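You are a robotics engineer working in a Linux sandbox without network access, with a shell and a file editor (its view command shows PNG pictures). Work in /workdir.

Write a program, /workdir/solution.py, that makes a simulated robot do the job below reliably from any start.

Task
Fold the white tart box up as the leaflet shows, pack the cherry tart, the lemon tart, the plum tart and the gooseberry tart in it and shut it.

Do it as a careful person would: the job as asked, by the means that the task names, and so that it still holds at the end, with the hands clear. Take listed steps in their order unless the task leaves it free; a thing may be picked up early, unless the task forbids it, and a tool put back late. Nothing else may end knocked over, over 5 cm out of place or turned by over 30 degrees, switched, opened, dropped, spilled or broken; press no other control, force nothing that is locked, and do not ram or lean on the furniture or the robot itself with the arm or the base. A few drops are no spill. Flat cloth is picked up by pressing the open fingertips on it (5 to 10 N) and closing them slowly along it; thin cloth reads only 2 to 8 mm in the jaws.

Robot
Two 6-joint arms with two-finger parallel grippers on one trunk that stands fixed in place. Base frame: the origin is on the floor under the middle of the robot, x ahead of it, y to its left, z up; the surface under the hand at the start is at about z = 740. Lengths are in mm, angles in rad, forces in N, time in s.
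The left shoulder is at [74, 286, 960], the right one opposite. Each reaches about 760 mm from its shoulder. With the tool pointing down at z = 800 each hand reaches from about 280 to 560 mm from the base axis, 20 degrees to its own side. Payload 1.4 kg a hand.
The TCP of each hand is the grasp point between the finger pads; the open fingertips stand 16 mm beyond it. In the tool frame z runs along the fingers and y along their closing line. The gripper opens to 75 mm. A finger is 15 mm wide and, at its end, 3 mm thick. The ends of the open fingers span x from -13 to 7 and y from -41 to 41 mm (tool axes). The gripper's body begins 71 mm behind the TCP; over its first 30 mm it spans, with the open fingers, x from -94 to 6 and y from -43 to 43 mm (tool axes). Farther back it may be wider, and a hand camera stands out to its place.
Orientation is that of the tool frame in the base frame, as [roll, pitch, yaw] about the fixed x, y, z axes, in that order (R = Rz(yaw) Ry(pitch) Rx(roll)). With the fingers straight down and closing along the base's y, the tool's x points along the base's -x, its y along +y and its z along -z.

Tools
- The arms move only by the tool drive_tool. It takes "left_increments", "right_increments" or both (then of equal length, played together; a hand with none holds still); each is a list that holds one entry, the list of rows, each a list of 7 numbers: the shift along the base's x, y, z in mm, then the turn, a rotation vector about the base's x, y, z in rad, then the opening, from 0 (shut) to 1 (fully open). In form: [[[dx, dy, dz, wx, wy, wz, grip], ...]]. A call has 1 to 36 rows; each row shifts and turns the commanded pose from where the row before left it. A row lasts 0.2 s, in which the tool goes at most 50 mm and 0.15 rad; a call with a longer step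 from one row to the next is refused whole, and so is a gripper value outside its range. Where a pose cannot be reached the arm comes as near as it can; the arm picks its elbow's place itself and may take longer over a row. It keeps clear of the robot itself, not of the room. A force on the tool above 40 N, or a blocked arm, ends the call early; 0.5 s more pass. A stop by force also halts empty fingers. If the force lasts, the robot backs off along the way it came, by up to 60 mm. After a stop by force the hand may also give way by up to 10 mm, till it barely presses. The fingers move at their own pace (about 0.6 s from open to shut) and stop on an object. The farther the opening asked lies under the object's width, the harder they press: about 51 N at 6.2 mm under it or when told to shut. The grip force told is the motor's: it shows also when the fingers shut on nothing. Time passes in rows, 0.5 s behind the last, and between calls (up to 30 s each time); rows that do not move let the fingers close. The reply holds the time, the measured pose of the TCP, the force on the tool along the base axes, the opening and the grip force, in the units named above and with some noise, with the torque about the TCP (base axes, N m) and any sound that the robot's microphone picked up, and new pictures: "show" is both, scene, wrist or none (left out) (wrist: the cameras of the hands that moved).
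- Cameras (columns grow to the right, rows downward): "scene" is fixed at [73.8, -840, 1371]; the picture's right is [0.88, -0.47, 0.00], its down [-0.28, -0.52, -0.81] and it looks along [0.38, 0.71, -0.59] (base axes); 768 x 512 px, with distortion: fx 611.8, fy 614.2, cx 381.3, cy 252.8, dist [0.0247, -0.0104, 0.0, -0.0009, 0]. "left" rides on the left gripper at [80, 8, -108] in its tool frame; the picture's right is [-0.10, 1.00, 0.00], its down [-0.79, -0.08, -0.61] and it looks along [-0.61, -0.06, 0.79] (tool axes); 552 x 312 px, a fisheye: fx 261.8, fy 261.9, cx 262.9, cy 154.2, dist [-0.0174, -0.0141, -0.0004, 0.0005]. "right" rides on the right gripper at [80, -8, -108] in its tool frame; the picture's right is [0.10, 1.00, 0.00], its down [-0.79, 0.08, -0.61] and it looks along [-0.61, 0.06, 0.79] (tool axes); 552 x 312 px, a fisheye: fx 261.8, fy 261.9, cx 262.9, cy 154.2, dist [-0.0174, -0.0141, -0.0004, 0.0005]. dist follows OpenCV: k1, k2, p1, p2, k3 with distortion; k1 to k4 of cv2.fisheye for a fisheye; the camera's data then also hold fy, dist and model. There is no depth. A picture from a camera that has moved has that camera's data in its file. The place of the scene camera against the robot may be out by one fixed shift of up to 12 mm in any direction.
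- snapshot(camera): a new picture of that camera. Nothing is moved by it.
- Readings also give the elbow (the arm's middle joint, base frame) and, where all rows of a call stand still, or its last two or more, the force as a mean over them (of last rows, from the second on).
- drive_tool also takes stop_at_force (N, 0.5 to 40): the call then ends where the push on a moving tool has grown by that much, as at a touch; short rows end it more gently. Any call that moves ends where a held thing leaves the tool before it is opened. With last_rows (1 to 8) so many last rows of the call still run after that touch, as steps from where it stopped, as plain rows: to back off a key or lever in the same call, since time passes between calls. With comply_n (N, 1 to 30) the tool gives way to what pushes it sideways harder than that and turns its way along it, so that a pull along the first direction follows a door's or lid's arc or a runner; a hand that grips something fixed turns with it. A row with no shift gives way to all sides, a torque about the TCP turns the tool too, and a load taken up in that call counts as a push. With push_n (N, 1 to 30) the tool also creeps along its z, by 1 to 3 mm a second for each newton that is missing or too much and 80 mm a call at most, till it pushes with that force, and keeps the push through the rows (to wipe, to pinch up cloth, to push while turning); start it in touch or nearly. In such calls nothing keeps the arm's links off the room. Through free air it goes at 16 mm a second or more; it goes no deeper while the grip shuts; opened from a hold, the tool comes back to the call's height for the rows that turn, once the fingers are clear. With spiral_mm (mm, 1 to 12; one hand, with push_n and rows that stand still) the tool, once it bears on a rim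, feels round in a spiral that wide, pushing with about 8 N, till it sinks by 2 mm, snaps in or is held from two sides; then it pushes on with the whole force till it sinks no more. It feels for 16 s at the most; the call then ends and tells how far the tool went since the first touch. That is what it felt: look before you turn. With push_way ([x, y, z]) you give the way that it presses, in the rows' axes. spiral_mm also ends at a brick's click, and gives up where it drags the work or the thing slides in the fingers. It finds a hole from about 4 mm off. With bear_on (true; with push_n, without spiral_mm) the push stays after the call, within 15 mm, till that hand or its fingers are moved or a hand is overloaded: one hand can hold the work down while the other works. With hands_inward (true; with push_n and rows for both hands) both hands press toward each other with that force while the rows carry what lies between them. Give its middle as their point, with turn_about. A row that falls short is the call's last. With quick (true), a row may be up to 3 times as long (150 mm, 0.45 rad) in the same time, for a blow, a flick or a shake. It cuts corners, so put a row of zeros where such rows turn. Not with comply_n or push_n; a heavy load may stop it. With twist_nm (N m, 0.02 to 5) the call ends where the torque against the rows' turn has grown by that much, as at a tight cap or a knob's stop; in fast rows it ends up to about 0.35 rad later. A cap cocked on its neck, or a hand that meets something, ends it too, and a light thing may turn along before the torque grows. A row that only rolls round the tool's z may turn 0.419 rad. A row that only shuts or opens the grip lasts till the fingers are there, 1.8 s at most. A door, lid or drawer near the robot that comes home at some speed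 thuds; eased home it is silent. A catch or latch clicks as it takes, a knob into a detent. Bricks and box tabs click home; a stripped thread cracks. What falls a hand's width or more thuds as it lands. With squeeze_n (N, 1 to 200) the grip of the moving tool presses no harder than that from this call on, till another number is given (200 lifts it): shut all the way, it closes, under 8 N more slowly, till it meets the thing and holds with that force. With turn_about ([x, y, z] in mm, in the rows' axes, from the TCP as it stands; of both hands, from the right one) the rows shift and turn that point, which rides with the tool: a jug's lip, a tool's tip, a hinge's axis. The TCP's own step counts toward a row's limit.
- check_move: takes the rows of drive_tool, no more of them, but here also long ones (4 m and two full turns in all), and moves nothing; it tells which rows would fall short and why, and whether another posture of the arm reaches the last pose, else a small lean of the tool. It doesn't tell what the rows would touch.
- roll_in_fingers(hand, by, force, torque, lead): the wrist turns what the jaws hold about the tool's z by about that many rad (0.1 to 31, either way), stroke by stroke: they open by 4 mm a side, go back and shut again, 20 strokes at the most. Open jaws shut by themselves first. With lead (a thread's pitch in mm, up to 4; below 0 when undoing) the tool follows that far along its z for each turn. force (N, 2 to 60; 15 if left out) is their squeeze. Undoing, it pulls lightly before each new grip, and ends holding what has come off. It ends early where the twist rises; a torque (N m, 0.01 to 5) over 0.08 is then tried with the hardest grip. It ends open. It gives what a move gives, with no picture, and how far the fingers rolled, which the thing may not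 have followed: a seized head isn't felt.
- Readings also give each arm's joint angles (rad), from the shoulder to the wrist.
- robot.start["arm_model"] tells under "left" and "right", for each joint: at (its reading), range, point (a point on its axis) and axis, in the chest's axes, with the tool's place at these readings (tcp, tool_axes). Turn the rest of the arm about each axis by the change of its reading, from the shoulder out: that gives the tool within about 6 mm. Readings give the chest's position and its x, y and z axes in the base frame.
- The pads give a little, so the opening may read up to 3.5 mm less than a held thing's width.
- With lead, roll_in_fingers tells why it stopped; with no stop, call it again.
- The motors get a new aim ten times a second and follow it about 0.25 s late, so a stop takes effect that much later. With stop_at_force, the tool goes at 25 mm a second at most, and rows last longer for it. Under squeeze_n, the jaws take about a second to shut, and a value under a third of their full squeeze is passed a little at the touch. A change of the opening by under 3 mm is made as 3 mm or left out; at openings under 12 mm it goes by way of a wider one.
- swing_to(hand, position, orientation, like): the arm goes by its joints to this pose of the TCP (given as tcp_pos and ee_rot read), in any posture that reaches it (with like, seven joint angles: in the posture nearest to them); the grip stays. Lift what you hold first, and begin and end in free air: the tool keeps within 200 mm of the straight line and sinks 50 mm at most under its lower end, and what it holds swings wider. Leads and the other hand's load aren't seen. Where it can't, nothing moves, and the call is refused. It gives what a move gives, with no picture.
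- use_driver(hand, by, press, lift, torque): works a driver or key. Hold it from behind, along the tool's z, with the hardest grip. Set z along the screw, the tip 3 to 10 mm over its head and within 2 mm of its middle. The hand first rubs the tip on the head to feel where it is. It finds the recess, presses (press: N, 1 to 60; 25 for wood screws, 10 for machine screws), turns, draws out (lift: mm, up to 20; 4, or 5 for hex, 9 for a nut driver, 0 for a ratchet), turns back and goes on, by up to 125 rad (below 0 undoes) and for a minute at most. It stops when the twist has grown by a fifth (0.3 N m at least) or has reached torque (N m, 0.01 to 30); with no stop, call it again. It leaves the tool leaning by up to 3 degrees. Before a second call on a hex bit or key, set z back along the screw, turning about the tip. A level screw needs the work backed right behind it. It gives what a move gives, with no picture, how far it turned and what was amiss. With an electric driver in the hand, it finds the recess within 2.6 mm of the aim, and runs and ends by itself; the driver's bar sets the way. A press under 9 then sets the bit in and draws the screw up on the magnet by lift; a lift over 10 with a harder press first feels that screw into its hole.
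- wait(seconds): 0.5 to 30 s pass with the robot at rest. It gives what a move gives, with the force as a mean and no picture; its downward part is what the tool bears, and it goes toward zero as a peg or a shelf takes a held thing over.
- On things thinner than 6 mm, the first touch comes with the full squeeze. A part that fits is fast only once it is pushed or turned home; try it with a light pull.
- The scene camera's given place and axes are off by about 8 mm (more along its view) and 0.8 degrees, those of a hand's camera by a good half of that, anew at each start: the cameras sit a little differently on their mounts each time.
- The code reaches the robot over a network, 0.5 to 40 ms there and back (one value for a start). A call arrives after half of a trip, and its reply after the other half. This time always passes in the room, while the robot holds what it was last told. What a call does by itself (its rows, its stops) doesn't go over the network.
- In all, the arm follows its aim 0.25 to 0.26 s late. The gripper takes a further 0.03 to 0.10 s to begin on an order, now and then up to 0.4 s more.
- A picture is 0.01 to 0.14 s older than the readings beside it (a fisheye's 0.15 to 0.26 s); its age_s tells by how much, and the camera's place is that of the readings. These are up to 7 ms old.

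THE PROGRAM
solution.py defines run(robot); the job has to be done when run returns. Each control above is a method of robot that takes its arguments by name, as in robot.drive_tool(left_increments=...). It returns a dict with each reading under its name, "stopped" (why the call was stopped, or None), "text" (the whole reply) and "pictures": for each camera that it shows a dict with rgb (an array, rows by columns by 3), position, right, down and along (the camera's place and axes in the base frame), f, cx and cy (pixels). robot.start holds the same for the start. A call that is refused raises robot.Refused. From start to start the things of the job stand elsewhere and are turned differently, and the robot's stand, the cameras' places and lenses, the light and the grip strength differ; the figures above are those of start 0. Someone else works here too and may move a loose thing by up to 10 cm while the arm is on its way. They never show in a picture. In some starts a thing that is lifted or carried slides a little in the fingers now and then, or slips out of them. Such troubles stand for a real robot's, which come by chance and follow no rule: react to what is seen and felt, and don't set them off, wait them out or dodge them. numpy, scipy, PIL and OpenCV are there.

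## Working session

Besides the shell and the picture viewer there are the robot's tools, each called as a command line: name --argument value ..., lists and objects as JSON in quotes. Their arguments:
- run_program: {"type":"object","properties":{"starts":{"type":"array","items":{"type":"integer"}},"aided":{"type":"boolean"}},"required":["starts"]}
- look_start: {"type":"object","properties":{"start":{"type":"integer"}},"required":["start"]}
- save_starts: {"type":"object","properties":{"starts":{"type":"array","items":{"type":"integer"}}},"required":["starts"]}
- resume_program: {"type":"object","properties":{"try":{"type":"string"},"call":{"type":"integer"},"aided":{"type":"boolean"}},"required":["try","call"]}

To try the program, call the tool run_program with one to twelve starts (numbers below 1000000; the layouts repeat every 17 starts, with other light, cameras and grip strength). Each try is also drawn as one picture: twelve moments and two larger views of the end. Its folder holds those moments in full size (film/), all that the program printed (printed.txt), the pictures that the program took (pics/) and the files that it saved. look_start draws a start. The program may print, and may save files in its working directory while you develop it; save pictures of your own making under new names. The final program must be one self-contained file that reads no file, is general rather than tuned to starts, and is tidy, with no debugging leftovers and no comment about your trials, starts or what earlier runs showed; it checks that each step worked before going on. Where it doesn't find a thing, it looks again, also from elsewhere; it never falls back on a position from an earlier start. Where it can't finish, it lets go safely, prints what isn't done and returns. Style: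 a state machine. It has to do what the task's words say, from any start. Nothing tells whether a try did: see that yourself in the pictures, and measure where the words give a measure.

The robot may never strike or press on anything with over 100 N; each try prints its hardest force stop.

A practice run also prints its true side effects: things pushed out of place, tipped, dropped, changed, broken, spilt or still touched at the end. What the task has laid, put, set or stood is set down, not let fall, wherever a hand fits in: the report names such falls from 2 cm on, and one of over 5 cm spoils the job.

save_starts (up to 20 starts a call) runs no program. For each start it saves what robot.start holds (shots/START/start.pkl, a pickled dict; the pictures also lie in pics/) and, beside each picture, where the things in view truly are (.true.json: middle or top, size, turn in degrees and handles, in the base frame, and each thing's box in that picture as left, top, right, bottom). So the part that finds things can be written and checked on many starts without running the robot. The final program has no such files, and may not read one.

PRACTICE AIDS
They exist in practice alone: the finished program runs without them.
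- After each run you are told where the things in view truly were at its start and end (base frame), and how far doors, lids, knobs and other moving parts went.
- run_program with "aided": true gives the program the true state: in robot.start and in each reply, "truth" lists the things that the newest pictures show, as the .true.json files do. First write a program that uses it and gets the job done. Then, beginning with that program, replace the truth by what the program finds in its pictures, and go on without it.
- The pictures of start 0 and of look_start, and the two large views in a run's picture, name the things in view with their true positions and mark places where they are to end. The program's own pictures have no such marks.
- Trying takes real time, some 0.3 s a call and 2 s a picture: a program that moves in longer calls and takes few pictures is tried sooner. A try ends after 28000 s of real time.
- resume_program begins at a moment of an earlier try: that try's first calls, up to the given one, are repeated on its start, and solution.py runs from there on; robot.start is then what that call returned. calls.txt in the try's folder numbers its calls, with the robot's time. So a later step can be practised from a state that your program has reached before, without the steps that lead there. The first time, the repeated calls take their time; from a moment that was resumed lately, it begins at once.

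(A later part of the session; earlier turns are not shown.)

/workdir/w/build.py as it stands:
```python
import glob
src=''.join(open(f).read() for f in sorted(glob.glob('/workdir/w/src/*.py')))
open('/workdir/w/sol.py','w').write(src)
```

```bash
cd /workdir; ls; ls w w/src; wc -l w/src/*.py w/harness.py; cat w/src/a_arm.py
```

```text
pics
runs
shots
solution.py
start0
w
w:
__pycache__
base.py
blank.png
build.py
coll.pkl
dev.py
dr.py
dry.py
dry2.py
f2.py
feas.py
fitc.py
fitc2.out
fitc2.py
fitc3.py
fm.py
fr.py
geo.py
harness.py
kin.py
leaf.png
m.png
m1.png
m2.png
mont.py
ops.py
ops2.py
pnp.pkl
sol.py
src
t1.py
t10.py
t2.py
t3.py
t4.py
t5.py
t6.py
t7.py
t8.py
t9.py
top.py
vis.py

w/src:
a_arm.py
b_see.py
c_move.py
d_plan.py
e_job.py
  203 w/src/a_arm.py
  411 w/src/b_see.py
   82 w/src/c_move.py
  100 w/src/d_plan.py
   69 w/src/e_job.py
   60 w/harness.py
  925 total
"""Folds the white tart box, packs the four tarts in it and shuts it.

Lengths are in mm, forces in N, joint angles in rad; tool and fold angles are in degrees.
"""
import itertools
from collections import namedtuple

import cv2
import numpy as np
from scipy.spatial.transform import Rotation

X, Y, Z = np.eye(3)
TABLE = 740.0
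HANDS = ('left', 'right')


class Trouble(Exception):
    """The job cannot go on."""


# ---------------------------------------------------------------- geometry

def vec(*v):
    return np.array(v, float)


def unit(v):
    return v / (np.linalg.norm(v, axis=-1, keepdims=True) + 1e-12)


def sin(deg):
    return np.sin(np.radians(deg))


def cos(deg):
    return np.cos(np.radians(deg))


def rot(w):
    return cv2.Rodrigues(np.array(w, float))[0]


def turn(axis, deg):
    return rot(axis * np.radians(deg))


def rotvec(R):
    return Rotation.from_matrix(R).as_rotvec()


def ori(yaw=0, pitch=0, roll=0):
    """Tool axes: fingers down and camera toward -x at zero; pitch leans the hand to the camera's side."""
    return turn(Z, yaw) @ turn(X, roll) @ turn(Y, 180 - pitch)


def other(hand):
    return HANDS[hand == 'left']


# ---------------------------------------------------------------- the arms

JOINTS = [0, 1, 3, 4, 5, 6]
SERVO = vec(80, 80, 80, 10, 10, 10) * 1000
FLEX = vec(0.05, 0.05, 0.12, 0.07, 0.07, 0.1) / SERVO
FRICTION = vec(3.5, 12, 7.5, 6.5, 7.5, 5.5) / 1000
SHOULDER, UPPER, FORE, WRIST, ELBOW_SET = 20.0, 264.0, 252.24, 74.0, 0.2402
WRIST_IN_TOOL = vec(-44.05, 0, -166.3)
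OPEN = 75.0
TIP = vec(0, 0, 16)

# Spheres that wrap a hand and forearm: link, centre, radius, and the way they ride with the fingers.
HULL = np.array(
    [(0, x, s * y, z, r, s * ride) for s in (-1, 1) for x, y, z, r, ride in (
        (-3, 2, 10, 7, 1), (-7, 6, -18, 11, 1), (-5, 14, -46, 12, 1), (-35, 8, -42, 12, 1),
        (-90, 25, -62, 7, -1), (2, 33, -76, 6, 1), (-50, 44, -86, 8, 0), (-92, 33, -82, 9, 0))]
    + [(0, -44, 0, -100, 28, 0), (0, -43, 0, -159, 32, 0), (0, 88, 0, -124, 15, 0), (0, 40, 0, -125, 9, 0),
       (1, 72, 0, 0, 32, 0), (1, 13, 0, 4, 31, 0), (2, 0, 8, 8, 48, 0), (2, 0, 70, 50, 31, 0),
       (3, 0, 9, -14, 49, 0), (3, 0, 0, -95, 32, 0), (3, 0, 0, -170, 30, 0)])
HULL_LINK, HULL_RADIUS = HULL[:, 0].astype(int), HULL[:, 4]

Way = namedtuple('Way', 'at R opening force point', defaults=(np.zeros(3), TIP))
Way.__doc__ = 'The tool with axes R, its own spot `point` at `at`, exerting `force` there.'


class Arm:
    """One arm: its kinematics, what is known of its errors, and what it was last told."""

    def __init__(self, name, start):
        self.name = name
        self.side = 1 if name == 'left' else -1
        self.root = vec(60, 300 * self.side, 960)
        self.limits = np.array(start['arm_model'][name]['range'])[JOINTS]
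        self.errors = np.zeros(18)
        self.read(start)
        self.let_go()

    def read(self, reply):
        self.q = np.array(reply[self.name + '_joint angles'])[JOINTS]
        self.tcp = np.array(reply[self.name + '_tcp_pos'])
        self.axes = Rotation.from_euler('xyz', reply[self.name + '_ee_rot']).as_matrix()
        self.opening = reply[self.name + '_opening']

    def let_go(self):
        """Takes the present readings as the command, as the robot does after a stop."""
        self.command = self.tcp, self.axes
        self.aim = self.q.copy()
        self.lead = np.zeros(6)
        self.torque = np.zeros(6)
        self.force = np.zeros(3)
        self.asked = min(self.opening, OPEN)

    @property
    def offset(self):
        return self.errors[:6] + self.errors[6:12]

    def true_joints(self):
        return self.q + self.offset - FLEX * self.torque

    def forward(self, q):
        """The TCP, the tool's axes, and a point on and the direction of each joint's axis."""
        s = self.side
        out = vec(np.cos(q[0]), -s * np.sin(q[0]), 0)
        across = vec(-out[1], out[0], 0)
        link = lambda a: np.sin(a) * out + np.cos(a) * Z
        shoulder = self.root + SHOULDER * out
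        elbow = shoulder + UPPER * link(q[1])
        cuff = elbow + FORE * link(q[1] + q[2] - ELBOW_SET)
        lean = q[1] + q[2] + q[3]
        wrist = cuff + WRIST * link(lean)
        n = link(lean + np.pi / 2)
        z = np.sin(q[4]) * link(lean) - s * np.cos(q[4]) * across
        m = np.cos(q[4]) * s * link(lean) + np.sin(q[4]) * across
        c6, s6 = np.cos(q[5]), s * np.sin(q[5])
        R = np.array([c6 * n - s6 * m, s6 * n + c6 * m, z]).T
        return (wrist - R @ WRIST_IN_TOOL, R, np.array([self.root, shoulder, elbow, cuff, wrist, wrist]),
                np.array([-s * Z, across, across, across, -s * n, -s * z]))

    def inverse(self, tcp, R):
        """The joint angles for a pose, and the reach that is left over."""
        s = self.side
        w = tcp + R @ WRIST_IN_TOOL - self.root
        a = np.arctan2(w[1], w[0])
        out, across, z = vec(np.cos(a), np.sin(a), 0), vec(-np.sin(a), np.cos(a), 0), R[:, 2]
        lean = np.arctan2(z @ out, z[2]) % (2 * np.pi)
        n = np.cos(lean) * out - np.sin(lean) * Z
        r, h = w @ out - SHOULDER - WRIST * np.sin(lean), w[2] - WRIST * np.cos(lean)
        d = np.hypot(r, h)
        bend = np.arccos(np.clip((d * d - UPPER ** 2 - FORE ** 2) / (2 * UPPER * FORE), -1, 1))
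        up = np.arctan2(r, h) - np.arctan2(FORE * np.sin(bend), UPPER + FORE * np.cos(bend))
        q = vec(-s * a, up, bend + ELBOW_SET, lean - up - bend - ELBOW_SET,
                np.arccos(np.clip(-s * z @ across, -1, 1)), s * np.arctan2(n @ R[:, 1], n @ R[:, 0]))
        return q, UPPER + FORE - d

    def solve(self, way):
        """True joint angles and joint torques for a way point, and how far it is from being out of reach."""
        q, spare = self.inverse(way.at - way.R @ way.point, way.R)
        torque = np.zeros(6)
        if np.any(way.force):
            _, _, points, axes = self.forward(q)
            torque = np.cross(axes, way.at - points) @ way.force
        told = q - self.offset + (FLEX + 1 / SERVO) * torque
        bend = min(told[2], q[2]) - ELBOW_SET
        room = min((told - self.limits[:, 0]).min(), (self.limits[:, 1] - told).min(), bend - 0.2)
        return q, torque, 200 * room + min(spare, 0)

    def links(self, q):
        """Origins and axes of the tool, the wrist, the cuff and the forearm."""
        tcp, R, points, axes = self.forward(q)
        pairs = ((self.side * axes[4], R[:, 2]), (axes[3], unit(points[4] - points[3])),
                 (axes[3], unit(points[3] - points[2])))
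        return points[[0, 4, 3, 3]] + np.outer([1, 0, 0, 0], tcp - points[0]), \
            np.array([R] + [np.array([x, np.cross(z, x), z]).T for x, z in pairs])

    def hull(self, q, opening):
        origins, frames = self.links(q)
        centres = HULL[:, 1:4] + np.outer(HULL[:, 5], Y) * opening / 2
        return origins[HULL_LINK] + np.einsum('nij,nj->ni', frames[HULL_LINK], centres)

    def here(self, point=TIP):
        """The way point that the arm is holding."""
        tcp, R = self.forward(self.aim + self.offset)[:2]
        return Way(tcp + R @ point, R, self.asked, self.force, point)

    def row(self, way):
        """The drive row that takes the arm on to a way point, with friction and give allowed for."""
        q, self.torque, _ = self.solve(way)
        aim = q - self.offset
        self.lead = np.clip(self.lead + 8 * (aim - self.aim), -FRICTION, FRICTION)
        self.aim, self.force, self.asked = aim, way.force, way.opening
        tcp, R = self.forward(aim + self.lead + (FLEX + 1 / SERVO) * self.torque)[:2]
        row = [*(tcp - self.command[0]), *rotvec(R @ self.command[1].T), np.clip(way.opening / OPEN, 0, 1)]
        self.command = tcp, R
        return [float(x) for x in row]

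    def correct(self):
        """Makes up for what the joints fell short of their aim in free air; gives the miss at the fingertips."""
        miss = self.aim - self.q
        wrong = np.abs(miss) > 0.0015
        overshot = np.where(miss * self.lead < 0, 0.4 * miss.clip(-0.008, 0.008), 0)
        self.command = self.forward(self.aim + self.lead - (miss - overshot) * wrong)[:2]
        self.lead = np.where(wrong, np.sign(miss) * FRICTION, self.lead)
        (a, A), (b, B) = self.forward(self.aim)[:2], self.forward(self.q)[:2]
        return np.linalg.norm(a - b + (A - B) @ TIP)
```

```bash
cd /workdir; cat w/src/b_see.py
```

```text
# ---------------------------------------------------------------- the carton

CARD = 3.0


def mirrored(half):
    return half + [(-u, v) for u, v in half[::-1]]


def blank():
    """Each panel's parent, the way it points from its crease, and its outline in the flat blank.

    The carton's frame has its origin in the middle of the floor, u across it and v toward the front wall.
    """
    panels = {
        'floor': (None, (0, 0), mirrored([(81.5, -84.8), (81.5, 88.2)])),
        'front': ('floor', (0, 1), mirrored([(81, 88.2), (81, 139.2)])),
        'rim': ('front', (0, 1), mirrored([(80, 139.2), (80, 146.3)])),
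        'inner': ('rim', (0, 1), mirrored([(79.5, 146.3), (77, 196.5), (61.5, 196.5), (60, 199.6),
                                           (29.5, 199.6), (28, 196.5)])),
        'back': ('floor', (0, -1), mirrored([(81, -84.8), (81, -135.8)])),
        'lid': ('back', (0, -1), mirrored([(77.5, -135.8), (77.5, -298.8)])),
        'flap': ('lid', (0, -1), mirrored([(73, -298.8), (61.3, -342.3)]))}
    for name, s in (('near', -1), ('far', 1)):
        side = name + ' side'
        for part, parent, out, outline in (
                (' side', 'floor', (s, 0), [(81.5, 85), (133.6, 85), (133.6, -81.3), (81.5, -81.3)]),
                (' front ear', side, (0, 1), [(84, 85), (84, 145.5), (122.3, 145.5), (132, 126), (132, 85)]),
                (' back ear', side, (0, -1), [(84, -81.3), (84, -139.3), (122, -139.3), (131.7, -119), (131.7, -81.3)]),
                (' wing', 'lid', (s, 0), [(77.5, -292), (121.3, -275.3), (121.3, -189), (110, -168), (101, -156.5),
                                          (92, -147.5), (84, -143.3), (77.5, -141.5)])):
            panels[name + part] = parent, out, [(s * u, v) for u, v in outline]
    return panels


class Panel:
    def __init__(self, name, parent, out, outline):
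        self.name, self.index, self.parent = name, INDEX[name], INDEX.get(parent)
        self.outline = np.c_[outline, np.zeros(len(outline))]
        self.out = vec(*out, 0)
        self.hinge = self.outline[0]
        self.axis = np.cross(self.out, Z)
        self.length = ((self.outline - self.hinge) @ self.out).max()
        self.chain = {self.index} | (PANELS[parent].chain if parent else set())

    def holds(self, spots):
        a = self.outline[:, None]
        b = np.roll(a, -1, 0)
        u, v = spots[:, 0], spots[:, 1]
        cut = a[..., 0] + (v - a[..., 1]) * (b[..., 0] - a[..., 0]) / (b[..., 1] - a[..., 1] + 1e-12)
        return (((a[..., 1] > v) != (b[..., 1] > v)) & (u < cut)).sum(0) % 2 == 1


INDEX = {name: i for i, name in enumerate(blank())}
PANELS = {}
for _name, _spec in blank().items():
    PANELS[_name] = Panel(_name, *_spec)
FOLDS = list(PANELS.values())[1:]
MOVES = np.array([[i in p.chain for i in range(len(PANELS))] for p in PANELS.values()], float)
CUT, CREASE, SLOT = range(3)


def panel_frames(angles):
    """Turn and shift that take each panel from the flat blank to its place at these fold angles."""
    R, t = np.tile(np.eye(3), (len(PANELS), 1, 1)), np.tile(Z * CARD / 2, (len(PANELS), 1))
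    for p in FOLDS:
        R[p.index] = R[p.parent] @ turn(p.axis, angles[p.index])
        t[p.index] = t[p.parent] + (R[p.parent] - R[p.index]) @ p.hinge
    return R, t


def edge_marks(step=7.0):
    """Spots along all cuts, creases and slots: panel, kind, place, direction and outward normal."""
    marks = [(0, SLOT, s * u, 82, 0, *X, *Y) for s in (-1, 1) for u in range(33, 58, 6)]
    for p in PANELS.values():
        ends = np.roll(p.outline, -1, 0)
        sense = np.sign(np.cross(p.outline, ends)[:, 2].sum())
        for a, b in zip(p.outline, ends):
            n = round(np.linalg.norm(b - a) / step)
            for x in (a + (b - a) * (k + 0.5) / n for k in range(n)):
                if not any(c.parent == p.index and abs((x - c.hinge) @ c.out) < 0.1
                           and (x - c.outline[0]) @ (x - c.outline[-1]) < 0 for c in FOLDS):
                    creased = p.parent is not None and abs((x - p.hinge) @ p.out) < 0.1
                    marks.append((p.index, CREASE if creased else CUT, *x, *unit(b - a),
                                  *np.cross(unit(b - a), Z) * sense))
    marks = np.array(marks)
    return marks[:, 0].astype(int), marks[:, 1].astype(int), marks[:, 2:5], marks[:, 5:8], marks[:, 8:]


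OWNER, KIND, SPOT, ALONG, OUTWARD = edge_marks()


def first_hit(frames, eye, spots):
    """For rays from the eye through the spots: the panel met first (or -1), and how far on, the spot being at 1."""
    depth, who = np.full(len(spots), np.inf), np.full(len(spots), -1)
    for p, R, t in zip(PANELS.values(), *frames):
        e, d = (eye - t) @ R, (spots - eye) @ R
        k = (np.sign(e[2]) * CARD / 2 - e[2]) / np.where(np.abs(d[:, 2]) < 1e-9, 1e-9, d[:, 2])
        hit = (k > 0) & (k < depth) & p.holds(e + k[:, None] * d)
        depth[hit], who[hit] = k[hit], p.index
    return who, depth


# ---------------------------------------------------------------- pictures

OUTLINE, OVERLAP, GROOVE, BEND = range(4)
EDGE_NOISE = vec(0.6, 1.2, 1.0, 1.5)
FINGER_ENDS = np.array([vec(6, -40, 17), vec(6, 40, 17)])
Edges = namedtuple('Edges', 'mark spot look place across pixel normal')


class View:
    """A picture from a hand's fisheye camera."""

    def __init__(self, picture):
        self.rgb = picture['rgb']
        self.focal, self.centre = vec(picture['f'], picture['fy']), vec(picture['cx'], picture['cy'])
        self.dist = picture['dist']
        log = np.log(cv2.GaussianBlur(self.rgb.astype(np.float32), (0, 0), 0.7) + 4)
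        lum, warm = log.mean(2), log[..., 0] - log[..., 2]
        bright = lum > np.percentile(lum, 88)
        lum, warm = lum - np.median(lum[bright]), warm - np.percentile(warm[bright], 30)
        self.light = np.exp(lum)
        self.card = np.clip((0.5 - warm) / 0.25, 0, 1) * np.clip((lum + 0.95) / 0.3, 0, 1)
        robot = cv2.morphologyEx(np.uint8((lum < -0.75) & (warm < 0.3)), cv2.MORPH_OPEN, np.ones((5, 5)))
        self.hidden = np.float32(cv2.dilate(robot, np.ones((7, 7))))

    def spread(self, angle):
        k, a = self.dist, np.minimum(angle * angle, 2.6)
        return 1 + a * (k[0] + a * (k[1] + a * (k[2] + a * k[3])))

    def project(self, c):
        r = np.hypot(c[..., 0], c[..., 1]) + 1e-9
        angle = np.arctan2(r, c[..., 2])
        return c[..., :2] * (angle * self.spread(angle) / r)[..., None] * self.focal + self.centre

    def rays(self, pixels):
        m = (pixels - self.centre) / self.focal
        angle = r = np.linalg.norm(m, axis=-1, keepdims=True) + 1e-9
        for _ in range(8):
            angle = r / self.spread(angle)
        return np.concatenate([m * np.sin(angle) / r, np.cos(angle)], -1)

    @staticmethod
    def sample(image, pixels, outside=0):
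        grid = np.float32(pixels).reshape(-1, pixels.shape[-2], 2)
        return cv2.remap(np.float32(image), grid, None, cv2.INTER_LINEAR,
                         borderValue=outside).reshape(pixels.shape[:-1])

    def finger_end(self, guess):
        """The pixel of a dark fingertip's end, if it stands against something light."""
        x0, y0 = int(guess[0]) - 30, int(guess[1]) - 32
        patch = cv2.resize(np.float32(self.rgb[y0:y0 + 75, x0:x0 + 60, 0]), None, fx=4, fy=4,
                           interpolation=cv2.INTER_CUBIC)
        dark = np.percentile(patch[-40:], 15)
        level = dark * 1.3 + 5
        for _ in range(2):
            mask = cv2.morphologyEx(np.uint8(patch < level), cv2.MORPH_OPEN, np.ones((5, 5)))
            count, labels, stats, _ = cv2.connectedComponentsWithStats(mask)
            k = 1 + np.argmax(stats[1:, 4]) if count > 1 else 0
            top = stats[k, 1]
            if top < 24:
                return None
            x = np.nonzero(labels[top:top + 8] == k)[1].mean()
            behind = np.median(patch[top - 20:top - 8, max(int(x) - 10, 0):int(x) + 10])
            level = (dark + behind) / 2
        end = vec(x0 + (x + 0.5) / 4 - 0.5, y0 + top / 4 - 0.5)
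        return end if behind > 2 * dark and self.card[int(end[1]) - 5, int(end[0])] > 0.7 else None

    def edges(self, R, eye, angles, in_picture=True):
        """The carton's edges that a camera with axes R at `eye` (both in the carton's frame) should show."""
        frames = panel_frames(angles)
        placed = lambda v: np.einsum('nij,nj->ni', frames[0][OWNER], v)
        dot = lambda a, b: (a * b).sum(1)
        along, outward, face = placed(ALONG), placed(OUTWARD), frames[0][OWNER][:, :, 2]
        place = placed(SPOT) + frames[1][OWNER]
        ray = unit(place - eye)
        across = unit(np.cross(along, ray))
        across *= np.sign(dot(across, outward))[:, None]
        lip = np.outer(np.sign(np.where(KIND == CUT, dot(across, face), -dot(ray, face))), Z * CARD / 2)
        place = place + placed(lip)
        far = np.linalg.norm(place - eye, axis=1)
        depth = first_hit(frames, eye, place - 0.6 * outward)[1]
        seen = (1 - depth) * far < 3 + CARD / np.maximum(np.abs(dot(ray, face)), 0.15)
        step = across * far[:, None] / self.focal[0]
        behind, depth = first_hit(frames, eye, place + 2 * step)
        free = (behind < 0) & (first_hit(frames, eye, place + 5 * step)[0] < 0)
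        flat = (np.abs(angles[OWNER]) < 17) | (KIND == SLOT)
        look = np.select([free, KIND == CUT, flat], [OUTLINE, OVERLAP, GROOVE], BEND)
        seen &= ~((look == OVERLAP) & (((depth - 1) * far < 6) | (behind < 0))) & (np.abs(dot(ray, along)) < 0.95)
        pixel = self.project((place - eye) @ R)
        normal = unit(self.project((place + along - eye) @ R) - pixel)[:, ::-1] * (-1, 1)
        normal *= np.sign(dot(self.project((place + across - eye) @ R) - pixel, normal))[:, None]
        if in_picture:
            seen &= self.sample(self.hidden, pixel, 1) < 0.5
        return Edges(*(a[seen] for a in (np.arange(len(seen)), SPOT + lip, look, place, across, pixel, normal)))

    def evidence(self, edges, reach):
        """Up to four offsets across each edge at which the picture shows such an edge, and how clearly."""
        line = edges.pixel[:, None] + np.arange(-reach - 4, reach + 5)[:, None] * edges.normal[:, None]
        aside = (edges.normal[:, ::-1] * (2, -2))[:, None]

        def profile(image, outside=0):
            values = sum(self.sample(image, line + j * aside, outside) for j in (-1, 0, 1)) / 3
            return lambda j: values[:, 4 + j:values.shape[1] - 4 + j]
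        light, card, hidden = profile(self.light), profile(self.card), profile(self.hidden, 1)
        level = np.maximum(light(-2), light(2)) + 1e-3
        drop = (light(-1) - light(1)) / level
        outline = drop.clip(0) * (card(-3) - card(3)).clip(0, 1) / 0.15
        overlap = np.abs(drop) * np.maximum(card(-3), card(3)) / 0.06
        groove = (np.minimum(light(-4), light(4)) - light(0)).clip(0) / level * np.minimum(card(-4), card(4)) / 0.05
        sign = np.choose(edges.look[:, None], [outline, overlap, groove, np.maximum(overlap, groove)])
        sign *= hidden(0) < 0.1
        a, b, c = sign[:, :-2], sign[:, 1:-1], sign[:, 2:]
        peaks = np.where((b > a) & (b >= c), b, 0)
        best = np.argsort(-peaks, 1)[:, :4]
        a, b, c, peaks = (np.take_along_axis(x, best, 1) for x in (a, b, c, peaks))
        offset = best + 1 - reach + 0.5 * (a - c) / np.minimum(a - 2 * b + c, -1e-6)
        return offset.clip(-reach, reach), np.tanh(peaks) ** 2

    def fit(self, R0, eye0, angles0, spread, unsure=()):
        """Fits the camera's turn and shift and the fold angles, whose prior covariance is `spread`.

        Gives the change, the information that the picture holds, the edges and how well each was matched.
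        """
        y, prior = np.zeros(len(spread)), np.linalg.inv(spread)
        for reach in (40, 20, 10, 6, 4):
            R, eye, angles = rot(y[:3]) @ R0, eye0 + y[3:6], angles0 + y[6:]
            edges = self.edges(R, eye, angles)
            if len(edges.mark) < 10:
                return 0 * y, 0 * prior, edges, np.zeros(len(edges.mark))
            offset, clarity = self.evidence(edges, reach)
            clarity[MOVES[OWNER[edges.mark]][:, list(unsure)].any(1)] = 0
            slope = np.stack([((self.project((edges.place + d - eye) @ R) - edges.pixel) * edges.normal).sum(1)
                              for d in np.eye(3) / 10], 1) * 10
            J = np.c_[-np.cross(edges.place - eye, slope), -slope, MOVES[OWNER[edges.mark]]]
            J[:, 6] = 0
            for p, Rp, tp in zip(FOLDS, *(f[1:] for f in panel_frames(angles))):
                swing = np.cross(Rp @ p.axis, edges.place - Rp @ p.hinge - tp)
                J[:, 6 + p.index] *= np.radians((swing * slope).sum(1))
            step, doubt = np.zeros(len(y)), np.sqrt(np.einsum('ni,ij,nj->n', J, spread, J))
            for width in reach * vec(0.6, 0.45, 0.35, 0.25, 0.2):
                sigma = np.hypot(EDGE_NOISE[edges.look], np.minimum(width, doubt))
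                miss = offset - (J @ step)[:, None]
                odds = clarity * np.exp(-0.5 * (miss / sigma[:, None]) ** 2)
                weight = odds.sum(1) / (odds.sum(1) + 0.08) / sigma ** 2 / 3
                miss = (odds * miss).sum(1) / (odds.sum(1) + 1e-9)
                info = J.T @ (J * weight[:, None])
                step = step + np.linalg.solve(info + prior, J.T @ (weight * miss) - prior @ (y + step))
            y = y + step
        return y, info, edges, (clarity * (np.abs(offset - (J @ step)[:, None]) < 2)).max(1)


# ---------------------------------------------------------------- keeping track

ARM_DOUBT = np.r_[[0.04] * 6, [0.002] * 3, [0.004] * 3, [0.01] * 3, [4.5] * 3]
BOX, ANGLES = 36, 42


class Tracker:
    """A Kalman filter over the arms' errors, the carton's pose and its fold angles.

    An arm's errors are its joints' offsets, their play, and the turn and shift of its camera on the mount.
    """

    def __init__(self, arms, start):
        self.arms = arms
        self.origin, self.R = vec(420, 50, TABLE), np.eye(3)
        self.angles = np.zeros(len(PANELS))
        self.P = np.diag(np.r_[ARM_DOUBT, ARM_DOUBT, [1e-4] * 3, [0.3] * 3, [0.3] * len(PANELS)] ** 2)
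        self.last_q = {h: arms[h].q for h in HANDS}
        self.fingers_seen = dict.fromkeys(HANDS, 0)
        self.mount = {}
        for h in HANDS:
            arm, p = arms[h], start['pictures'][h]
            axes = Rotation.from_matrix(np.array([p['right'], p['down'], p['along']]).T).as_matrix()
            self.mount[h] = arm.axes.T @ axes, arm.axes.T @ (p['position'] - arm.tcp)

    def __getitem__(self, name):
        return self.angles[INDEX[name]]

    def at(self, *spot):
        return self.origin + self.R @ np.hstack(spot)

    def expect(self, name, angle, doubt):
        i = ANGLES + INDEX[name]
        self.angles[INDEX[name]] = angle
        self.P[i] = self.P[:, i] = 0
        self.P[i, i] = doubt ** 2

    def loosen(self, shift=0.0, yaw=0.0, folds=0.0):
        self.P[BOX:, BOX:] += np.diag(np.r_[0, 0, np.radians(yaw), shift, shift, 0, [folds] * len(PANELS)] ** 2)

    def camera_in_tool(self, hand):
        (axes, eye), errors = self.mount[hand], self.arms[hand].errors
        return rot(errors[12:15]) @ axes, eye + errors[15:]

    def camera(self, hand):
        """The camera's axes and place in the base frame."""
        arm = self.arms[hand]
        tcp, R = arm.forward(arm.true_joints())[:2]
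        axes, eye = self.camera_in_tool(hand)
        return R @ axes, tcp + R @ eye

    def local(self, hand):
        axes, eye = self.camera(hand)
        return self.R.T @ axes, self.R.T @ (eye - self.origin)

    def correct(self, change):
        for k, h in enumerate(HANDS):
            self.arms[h].errors += change[18 * k:18 * k + 18]
        self.R = rot(change[BOX:BOX + 3]) @ self.R
        self.origin = self.origin + change[BOX + 3:ANGLES]
        self.angles = self.angles + change[ANGLES:]

    def forget_play(self, hand):
        """The play in the joints is drawn anew, the more so the farther the arm has gone."""
        arm, k = self.arms[hand], 18 * HANDS.index(hand)
        play = slice(k + 6, k + 12)
        keep = 0.97 * np.exp(-np.linalg.norm(arm.q - self.last_q[hand]) / 0.8)
        self.last_q[hand] = arm.q
        arm.errors[6:12] *= keep
        self.P[play] *= keep
        self.P[:, play] *= keep
        self.P[play, play] += (1 - keep ** 2) * np.diag(ARM_DOUBT[6:12] ** 2)

    def see_fingers(self, hand, view):
        """Ties the camera to the fingertips, where both show clearly."""
        if self.fingers_seen[hand] >= 3 or self.arms[hand].opening < OPEN - 1:
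            return
        axes, eye = self.camera_in_tool(hand)
        show = lambda d: view.project((FINGER_ENDS - eye - d[3:]) @ rot(d[:3]) @ axes).ravel()
        expected = show(np.zeros(6))
        ends = [view.finger_end(p) for p in expected.reshape(2, 2)]
        if any(e is None for e in ends):
            return
        H, k = np.zeros((4, len(self.P))), 18 * HANDS.index(hand)
        H[:, k + 12:k + 18] = np.array([show(d) - expected for d in np.eye(6) / 1000]).T * 1000
        miss, S = np.ravel(ends) - expected, H @ self.P @ H.T + np.eye(4) * 0.7 ** 2
        if miss @ np.linalg.solve(S, miss) < 16:
            gain = self.P @ H.T @ np.linalg.inv(S)
            self.correct(gain @ miss)
            self.P -= gain @ S @ gain.T
            self.fingers_seen[hand] += 1

    def sensitivity(self, hand):
        """How the camera's pose in the carton's frame, and the fold angles, follow from the state."""
        arm, k = self.arms[hand], 18 * HANDS.index(hand)
        _, R, points, axes = arm.forward(arm.true_joints())
        eye = self.camera(hand)[1]
        H = np.zeros((6 + len(PANELS), len(self.P)))
        H[:6, k:k + 6] = H[:6, k + 6:k + 12] = np.r_[axes.T, np.cross(axes, eye - points).T]
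        H[:3, k + 12:k + 15] = H[3:6, k + 15:k + 18] = R
        H[:6, BOX:ANGLES] = -np.eye(6)
        H[3:6, BOX:BOX + 3] = -np.cross(np.eye(3), eye - self.origin).T
        H[:3], H[3:6] = self.R.T @ H[:3], self.R.T @ H[3:6]
        H[6:, ANGLES:] = np.eye(len(PANELS))
        return H

    def scan(self, hand, view, ranges):
        """Tries each doubtful fold through its range of angles, and keeps the one that the picture bears out."""
        H = self.sensitivity(hand)
        R, eye = self.local(hand)
        y = view.fit(R, eye, self.angles, H @ self.P @ H.T, unsure=[INDEX[name] for name in ranges])[0]
        R, eye = rot(y[:3]) @ R, eye + y[3:6]
        for name, (low, high) in ranges.items():
            i, angles, scores = INDEX[name], self.angles + y[6:], {}
            for angles[i] in np.arange(low, high + 1, 3.0):
                edges = view.edges(R, eye, angles)
                offset, clarity = view.evidence(edges, 6)
                match = (clarity * np.exp(-0.5 * (offset / 2.5) ** 2)).max(1)
                scores[angles[i]] = np.where(edges.look == OUTLINE, match - 0.5, (match - 0.3) / 2).sum()
            self.expect(name, max(scores, key=scores.get), 3)
            self.scores = scores

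    def see_carton(self, hand, view):
        """Fits the carton to a picture and takes the fit in if it is good; gives the share of outline matched."""
        H = self.sensitivity(hand)
        S = H @ self.P @ H.T
        y, info, edges, matched = view.fit(*self.local(hand), self.angles, S)
        outline = edges.look == OUTLINE
        share = matched[outline].sum() / max(outline.sum(), 15)
        self.last = edges, matched, y, info
        if share > 0.5:
            gain = self.P @ H.T @ np.linalg.inv(S)
            self.correct(gain @ y)
            self.P -= gain @ (S - np.linalg.inv(np.linalg.inv(S) + info)) @ gain.T
            self.P = (self.P + self.P.T) / 2
        return share

    def search(self, views, reach, twist, step=10.0):
        """Moves the carton to where, within this reach and twist, its outline best parts light from dark."""
        shifts = np.arange(-reach, reach + 1, step)
        shifts = np.array([vec(u, v, 0) for u in shifts for v in shifts])
        twists = np.arange(-twist, twist + 1, 4.0)
        score = np.zeros((len(twists), len(shifts)))
        for hand, view in views.items():
            R, eye = self.local(hand)
            edges = view.edges(R, eye, self.angles, in_picture=False)
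            pick = np.flatnonzero(edges.look == OUTLINE)[::3]
            spots = np.r_[edges.place[pick] - 12 * edges.across[pick], edges.place[pick] + 12 * edges.across[pick]]
            lightness = cv2.blur((2 * view.card - 1) * (1 - view.hidden), (5, 5))
            for row, angle in zip(score, twists):
                seen = view.sample(lightness, view.project(((spots @ turn(Z, angle).T - eye) @ R)[None]
                                                           + (shifts @ R)[:, None]))
                row += np.minimum(seen[:, :len(pick)], -seen[:, len(pick):]).sum(1)
        i, j = np.unravel_index(np.argmax(score), score.shape)
        self.origin, self.R = self.at(shifts[j]), self.R @ turn(Z, twists[i])
        self.loosen(shift=10, yaw=3)
```

```bash
cd /workdir; cat w/src/c_move.py w/src/d_plan.py w/src/e_job.py
```

```text
# ---------------------------------------------------------------- moving

def between(a, b, step, twist):
    """How many rows it takes from one way point to the next."""
    return max(1, int(np.ceil(max(
        np.linalg.norm(b.at - a.at) / step, np.linalg.norm(rotvec(b.R @ a.R.T)) / twist,
        np.linalg.norm(b.force - a.force) / 2.5))))


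def blend(a, b, share):
    return Way(a.at + (b.at - a.at) * share, rot(rotvec(b.R @ a.R.T) * share) @ a.R, b.opening,
               a.force + (b.force - a.force) * share, b.point)


def by_point(way, point):
    """The same way point, told by another spot of the tool."""
    return way._replace(at=way.at + way.R @ (point - way.point), point=point)


class Rig:
    """The robot's two arms and cameras."""

    def __init__(self, robot):
        self.robot = robot
        self.arms = {h: Arm(h, robot.start) for h in HANDS}
        self.box = Tracker(self.arms, robot.start)

    def take(self, reply):
        for arm in self.arms.values():
            arm.read(reply)
        self.reply = reply
        return reply

    def drive(self, ways, **options):
        """Drives one row to each way point; tells whether all were played."""
        count = max(len(w) for w in ways.values())
        for first in range(0, count, 36):
            rows = {h + '_increments': [[self.arms[h].row(w[min(i, len(w) - 1)])
                                         for i in range(first, min(first + 36, count))]] for h, w in ways.items()}
            reply = self.take(self.robot.drive_tool(**rows, show='none', **options))
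            if reply['stopped']:
                for h in ways:
                    self.arms[h].let_go()
                return False
        return True

    def follow(self, paths, step=30.0, twist=0.11, **options):
        """Takes the hands along straight lines through their way points, in step with each other."""
        rows = {h: [] for h in paths}
        now = {h: self.arms[h].here() for h in paths}
        for i in range(max(len(p) for p in paths.values())):
            goals = {h: p[min(i, len(p) - 1)] for h, p in paths.items()}
            now = {h: by_point(now[h], goals[h].point) for h in paths}
            count = max(between(now[h], goals[h], step, twist) for h in paths)
            for h in paths:
                rows[h] += [blend(now[h], goals[h], (k + 1) / count) for k in range(count)]
            now = goals
        return self.drive(rows, **options)

    def swing(self, goals):
        """Takes the hands to their goals by even turns of the joints."""
        ends = {h: (self.arms[h].aim + self.arms[h].offset, self.arms[h].solve(g)[0]) for h, g in goals.items()}
        pace = vec(0.06, 0.06, 0.07, 0.09, 0.11, 0.11)
        count = 1 + int(max(np.linalg.norm((b - a) / pace) for a, b in ends.values()))
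        return self.drive({h: [Way(*self.arms[h].forward(q)[:2], goals[h].opening, point=np.zeros(3))
                               for q in np.linspace(a, b, count + 1)[1:]] for h, (a, b) in ends.items()})

    def view(self, hand):
        view = View(self.robot.snapshot(camera=hand)['pictures'][hand])
        self.box.forget_play(hand)
        self.box.see_fingers(hand, view)
        return view

    def settle(self, goals):
        """Brings hands that are in free air right to their way points."""
        self.follow({h: [goal] for h, goal in goals.items()})
        for _ in range(3):
            if max([self.arms[h].correct() for h in goals]) < 1.0:
                break
            self.drive({h: [goal] for h, goal in goals.items()})


# ---------------------------------------------------------------- ways of working the card

def rest_angle(bent):
    """Where a crease comes to rest after it has been bent this far."""
    return max(0.0, 0.55 * bent - 5)


def fold_steps(length, inside, start, most):
    """Fold angle, roll and opening while the outer finger turns a panel over, the inner one standing `inside`."""
    height, roll, stuck, steps = length * sin(start), 0.0, True, []
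    for angle in np.arange(start, 161, 2.0):
        edge = vec(inside + length * cos(angle), length * sin(angle))
        on_face = np.degrees(np.arctan2(27 * sin(angle) + 1.5, inside + 27 * cos(angle)))
        if angle - roll < 90:
            stuck = stuck and np.hypot(*edge) > height + 5 and angle - roll <= 60
            if stuck:
                wanted = np.degrees(np.arctan2(edge[1], edge[0]) - np.arcsin(height / np.hypot(*edge)))
                if wanted > most and angle - roll < 50:
                    break
                stuck = wanted <= most
                roll = min(wanted, most)
            else:
                roll = min(most, max(roll, min(roll + 1.5, on_face)))
            width = edge @ vec(cos(roll), sin(roll))
        else:
            roll = min(roll + 1.5, most, on_face)
            width = inside * sin(angle) / sin(angle - roll)
            if inside * sin(roll) / sin(angle - roll) < 20 or edge @ vec(cos(roll), sin(roll)) < 4:
                break
        steps.append((angle, roll, width + 1.5 * sin(min(angle, 90))))
    return steps


class Bite:
    """One hand across a crease: the inner finger pins the card down, the outer one turns the panel over."""

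    def __init__(self, box, hand, name, along, flip, pitch, most):
        self.hand, self.name, self.variant = hand, name, (along, flip, pitch, most)
        panel, start = PANELS[name], max(box[name], 0)
        out, axis = box.R @ panel.out, box.R @ panel.axis
        crease = box.at(panel.hinge * np.abs(panel.out) + along * np.abs(panel.axis) + Z * CARD)
        R = box.R @ ori(flip + 90 * abs(panel.out[0]), pitch)
        corner = 7 if pitch > 0 else -10
        if start < 8:
            R = turn(Z, 10 * np.sign(corner * np.cross(out, R[:, 0])[2])) @ R
        sense = np.sign(out @ R[:, 1])
        inside = min(OPEN - 5 - panel.length * cos(start), panel.length + 10)
        steps = fold_steps(panel.length, inside, start, most)
        self.reached, top, last = steps[-1]
        pin = crease - (inside + 1.5) * out
        first = start < 8
        pinning = lambda roll: -np.interp(roll, (3, 20), (22 if first else 14, 13)) * Z - max(0, 3 - roll / 6) * out

        def way(roll, width, asked, lift=0.0, force=np.zeros(3), share=1.0):
            grip = Way(pin + lift * Z, turn(axis, roll) @ R, asked, force, vec(corner, -sense * (width / 2 + 1.5), 16))
            return by_point(grip, grip.point * (1, 2 * share - 1, 1))

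        self.hover = way(0, OPEN, OPEN, max(35, panel.length * sin(start) + 18))
        self.near = way(0, OPEN, OPEN, 9)
        self.land = [way(-2, OPEN, OPEN, 0, -5 * Z, 0.6), way(0, OPEN, OPEN, 0, pinning(0), 0.75)]
        asked, marks, self.work = OPEN, steps[:1], []
        for step in steps:
            if abs(step[1] - marks[-1][1]) > 3.5 or marks[-1][2] - step[2] > 3.5 or step is steps[-1]:
                marks.append(step)
        if first:
            self.work += [way(0, 69, 0, 0, pinning(0), 0.75)] * 6
        for angle, roll, width in marks:
            wanted = width - 4 * (angle - roll < 70)
            if wanted < asked - 3:
                asked = wanted
            self.work.append(way(roll, width, 0 if first else asked, 0, pinning(roll)))
        self.work.append(self.work[-1])
        self.pin, self.axis, self.out, self.crease, self.sense, self.corner = pin, axis, out, crease, sense, corner
        if self.reached > 140:
            self.reached = 178
            presser = lambda r, angle, width, force=0, roll=12: Way(
                crease + r * (cos(angle) * out + sin(angle) * Z) + CARD * Z, turn(axis, roll) @ R, width,
                -force * Z, vec(corner, sense * (width / 2 + 1.5), 16))
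            held = by_point(self.work[-1], presser(0, 0, last).point)._replace(force=-8 * Z)
            self.work += [held, presser(29, 172, 50, 10), presser(30, 180, 50, 16), presser(30, 180, 50, 16)]
            self.leave = [presser(30, 170, 60), presser(34, 140, OPEN), presser(38, 105, OPEN),
                          presser(42, 65, OPEN), presser(75, 77, OPEN, roll=0)]
        else:
            self.leave = [way(roll, min(OPEN, width + 8), min(OPEN, width + 8), 0, -10 * Z)
                          for _, roll, width in marks[::-3]]
            self.leave += [way(0, OPEN, OPEN, 0, -8 * Z), way(0, OPEN, OPEN, 5), way(0, OPEN, OPEN, 60)]
            self.leave.append(self.leave[-1]._replace(at=pin + 75 * Z - 60 * out))

    def ways(self):
        return [self.hover, self.near] + self.land + self.work[::2] + self.leave


def bites(box, name):
    along = {'side': (-60, -30, 0, 30, 60), 'wing': (-208, -232, -258), 'flap': (-40, 0, 40)}[name.split()[-1]]
    pitches = (-5, 5) if box[name] < 8 else (-20, -5, 5, 20)
    for most in (40, 34, 29):
        yield [Bite(box, hand, name, *variant, most)
               for hand in HANDS for variant in itertools.product(along, (0, 180), pitches)]


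# ---------------------------------------------------------------- the job

SQUEEZE = 10


class Job(Rig):

    def room(self, hand, ways):
        """The least margin, roughly in mm, that a hand keeps to its limits and the robot's plate."""
        arm, least = self.arms[hand], np.inf
        for way in ways:
            q, _, room = arm.solve(way)
            if room < 0:
                return room
            hull = arm.hull(q, way.opening)
            plate = np.hypot(np.maximum(hull[:, 0] - 155, 0), np.maximum(np.abs(hull[:, 2] - 850) - 15, 0))
            least = min(least, room, (plate - HULL_RADIUS).min())
        return least

    def choose(self, groups, enough=12):
        for group in groups:
            best = max(group, key=lambda plan: min(self.room(plan.hand, plan.ways()), 60))
            if self.room(best.hand, best.ways()) > enough:
                return best
        raise Trouble('out of reach')

    def park(self, hand):
        self.go({hand: Way(vec(290, 400 * self.arms[hand].side, 960), ori(0, 10), OPEN)})

    def go(self, goals):
        up = lambda way: way._replace(at=way.at + Z * max(0, TABLE + 110 - way.at[2]))
        now = {h: self.arms[h].here(goals[h].point) for h in goals}
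        if any(np.linalg.norm(now[h].at - g.at) > 45 or np.linalg.norm(rotvec(now[h].R @ g.R.T)) > 0.5
               for h, g in goals.items()):
            self.follow({h: [up(now[h])] for h in goals})
            self.swing({h: up(g) for h, g in goals.items()})
        self.follow({h: [g, g] for h, g in goals.items()})

    def look(self, hand, ranges=None):
        view = self.view(hand)
        if ranges:
            self.box.scan(hand, view, ranges)
        return self.box.see_carton(hand, view)

    def find_blank(self):
        self.swing({h: Way(vec(400, 190 * a.side, 960), ori(-10 * a.side), OPEN) for h, a in self.arms.items()})
        views = {h: self.view(h) for h in HANDS}
        self.box.search(views, 200, 44)
        for h in HANDS:
            self.box.see_carton(h, views[h])

    def bite(self, name):
        plan = self.choose(bites(self.box, name))
        hand, start = plan.hand, self.box[name]
        if self.arms[other(hand)].tcp[2] < 950 or abs(self.arms[other(hand)].tcp[1]) < 350:
            self.park(other(hand))
        self.go({hand: plan.hover})
        self.look(hand)
        plan = Bite(self.box, hand, name, *plan.variant)
        self.follow({hand: [plan.hover]})
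        self.settle({hand: plan.near})
        self.follow({hand: plan.land}, step=8)
        self.trace(plan, squeeze_n=SQUEEZE if start < 8 else 200)
        self.follow({hand: plan.leave + plan.leave[-1:]}, step=14, squeeze_n=200)
        self.box.loosen(shift=3, yaw=1, folds=0.5)
        self.box.expect(name, rest_angle(plan.reached), 10)
        return self.look(hand, {name: (max(start - 6, 0), max(start, rest_angle(plan.reached)) + 12)})
```

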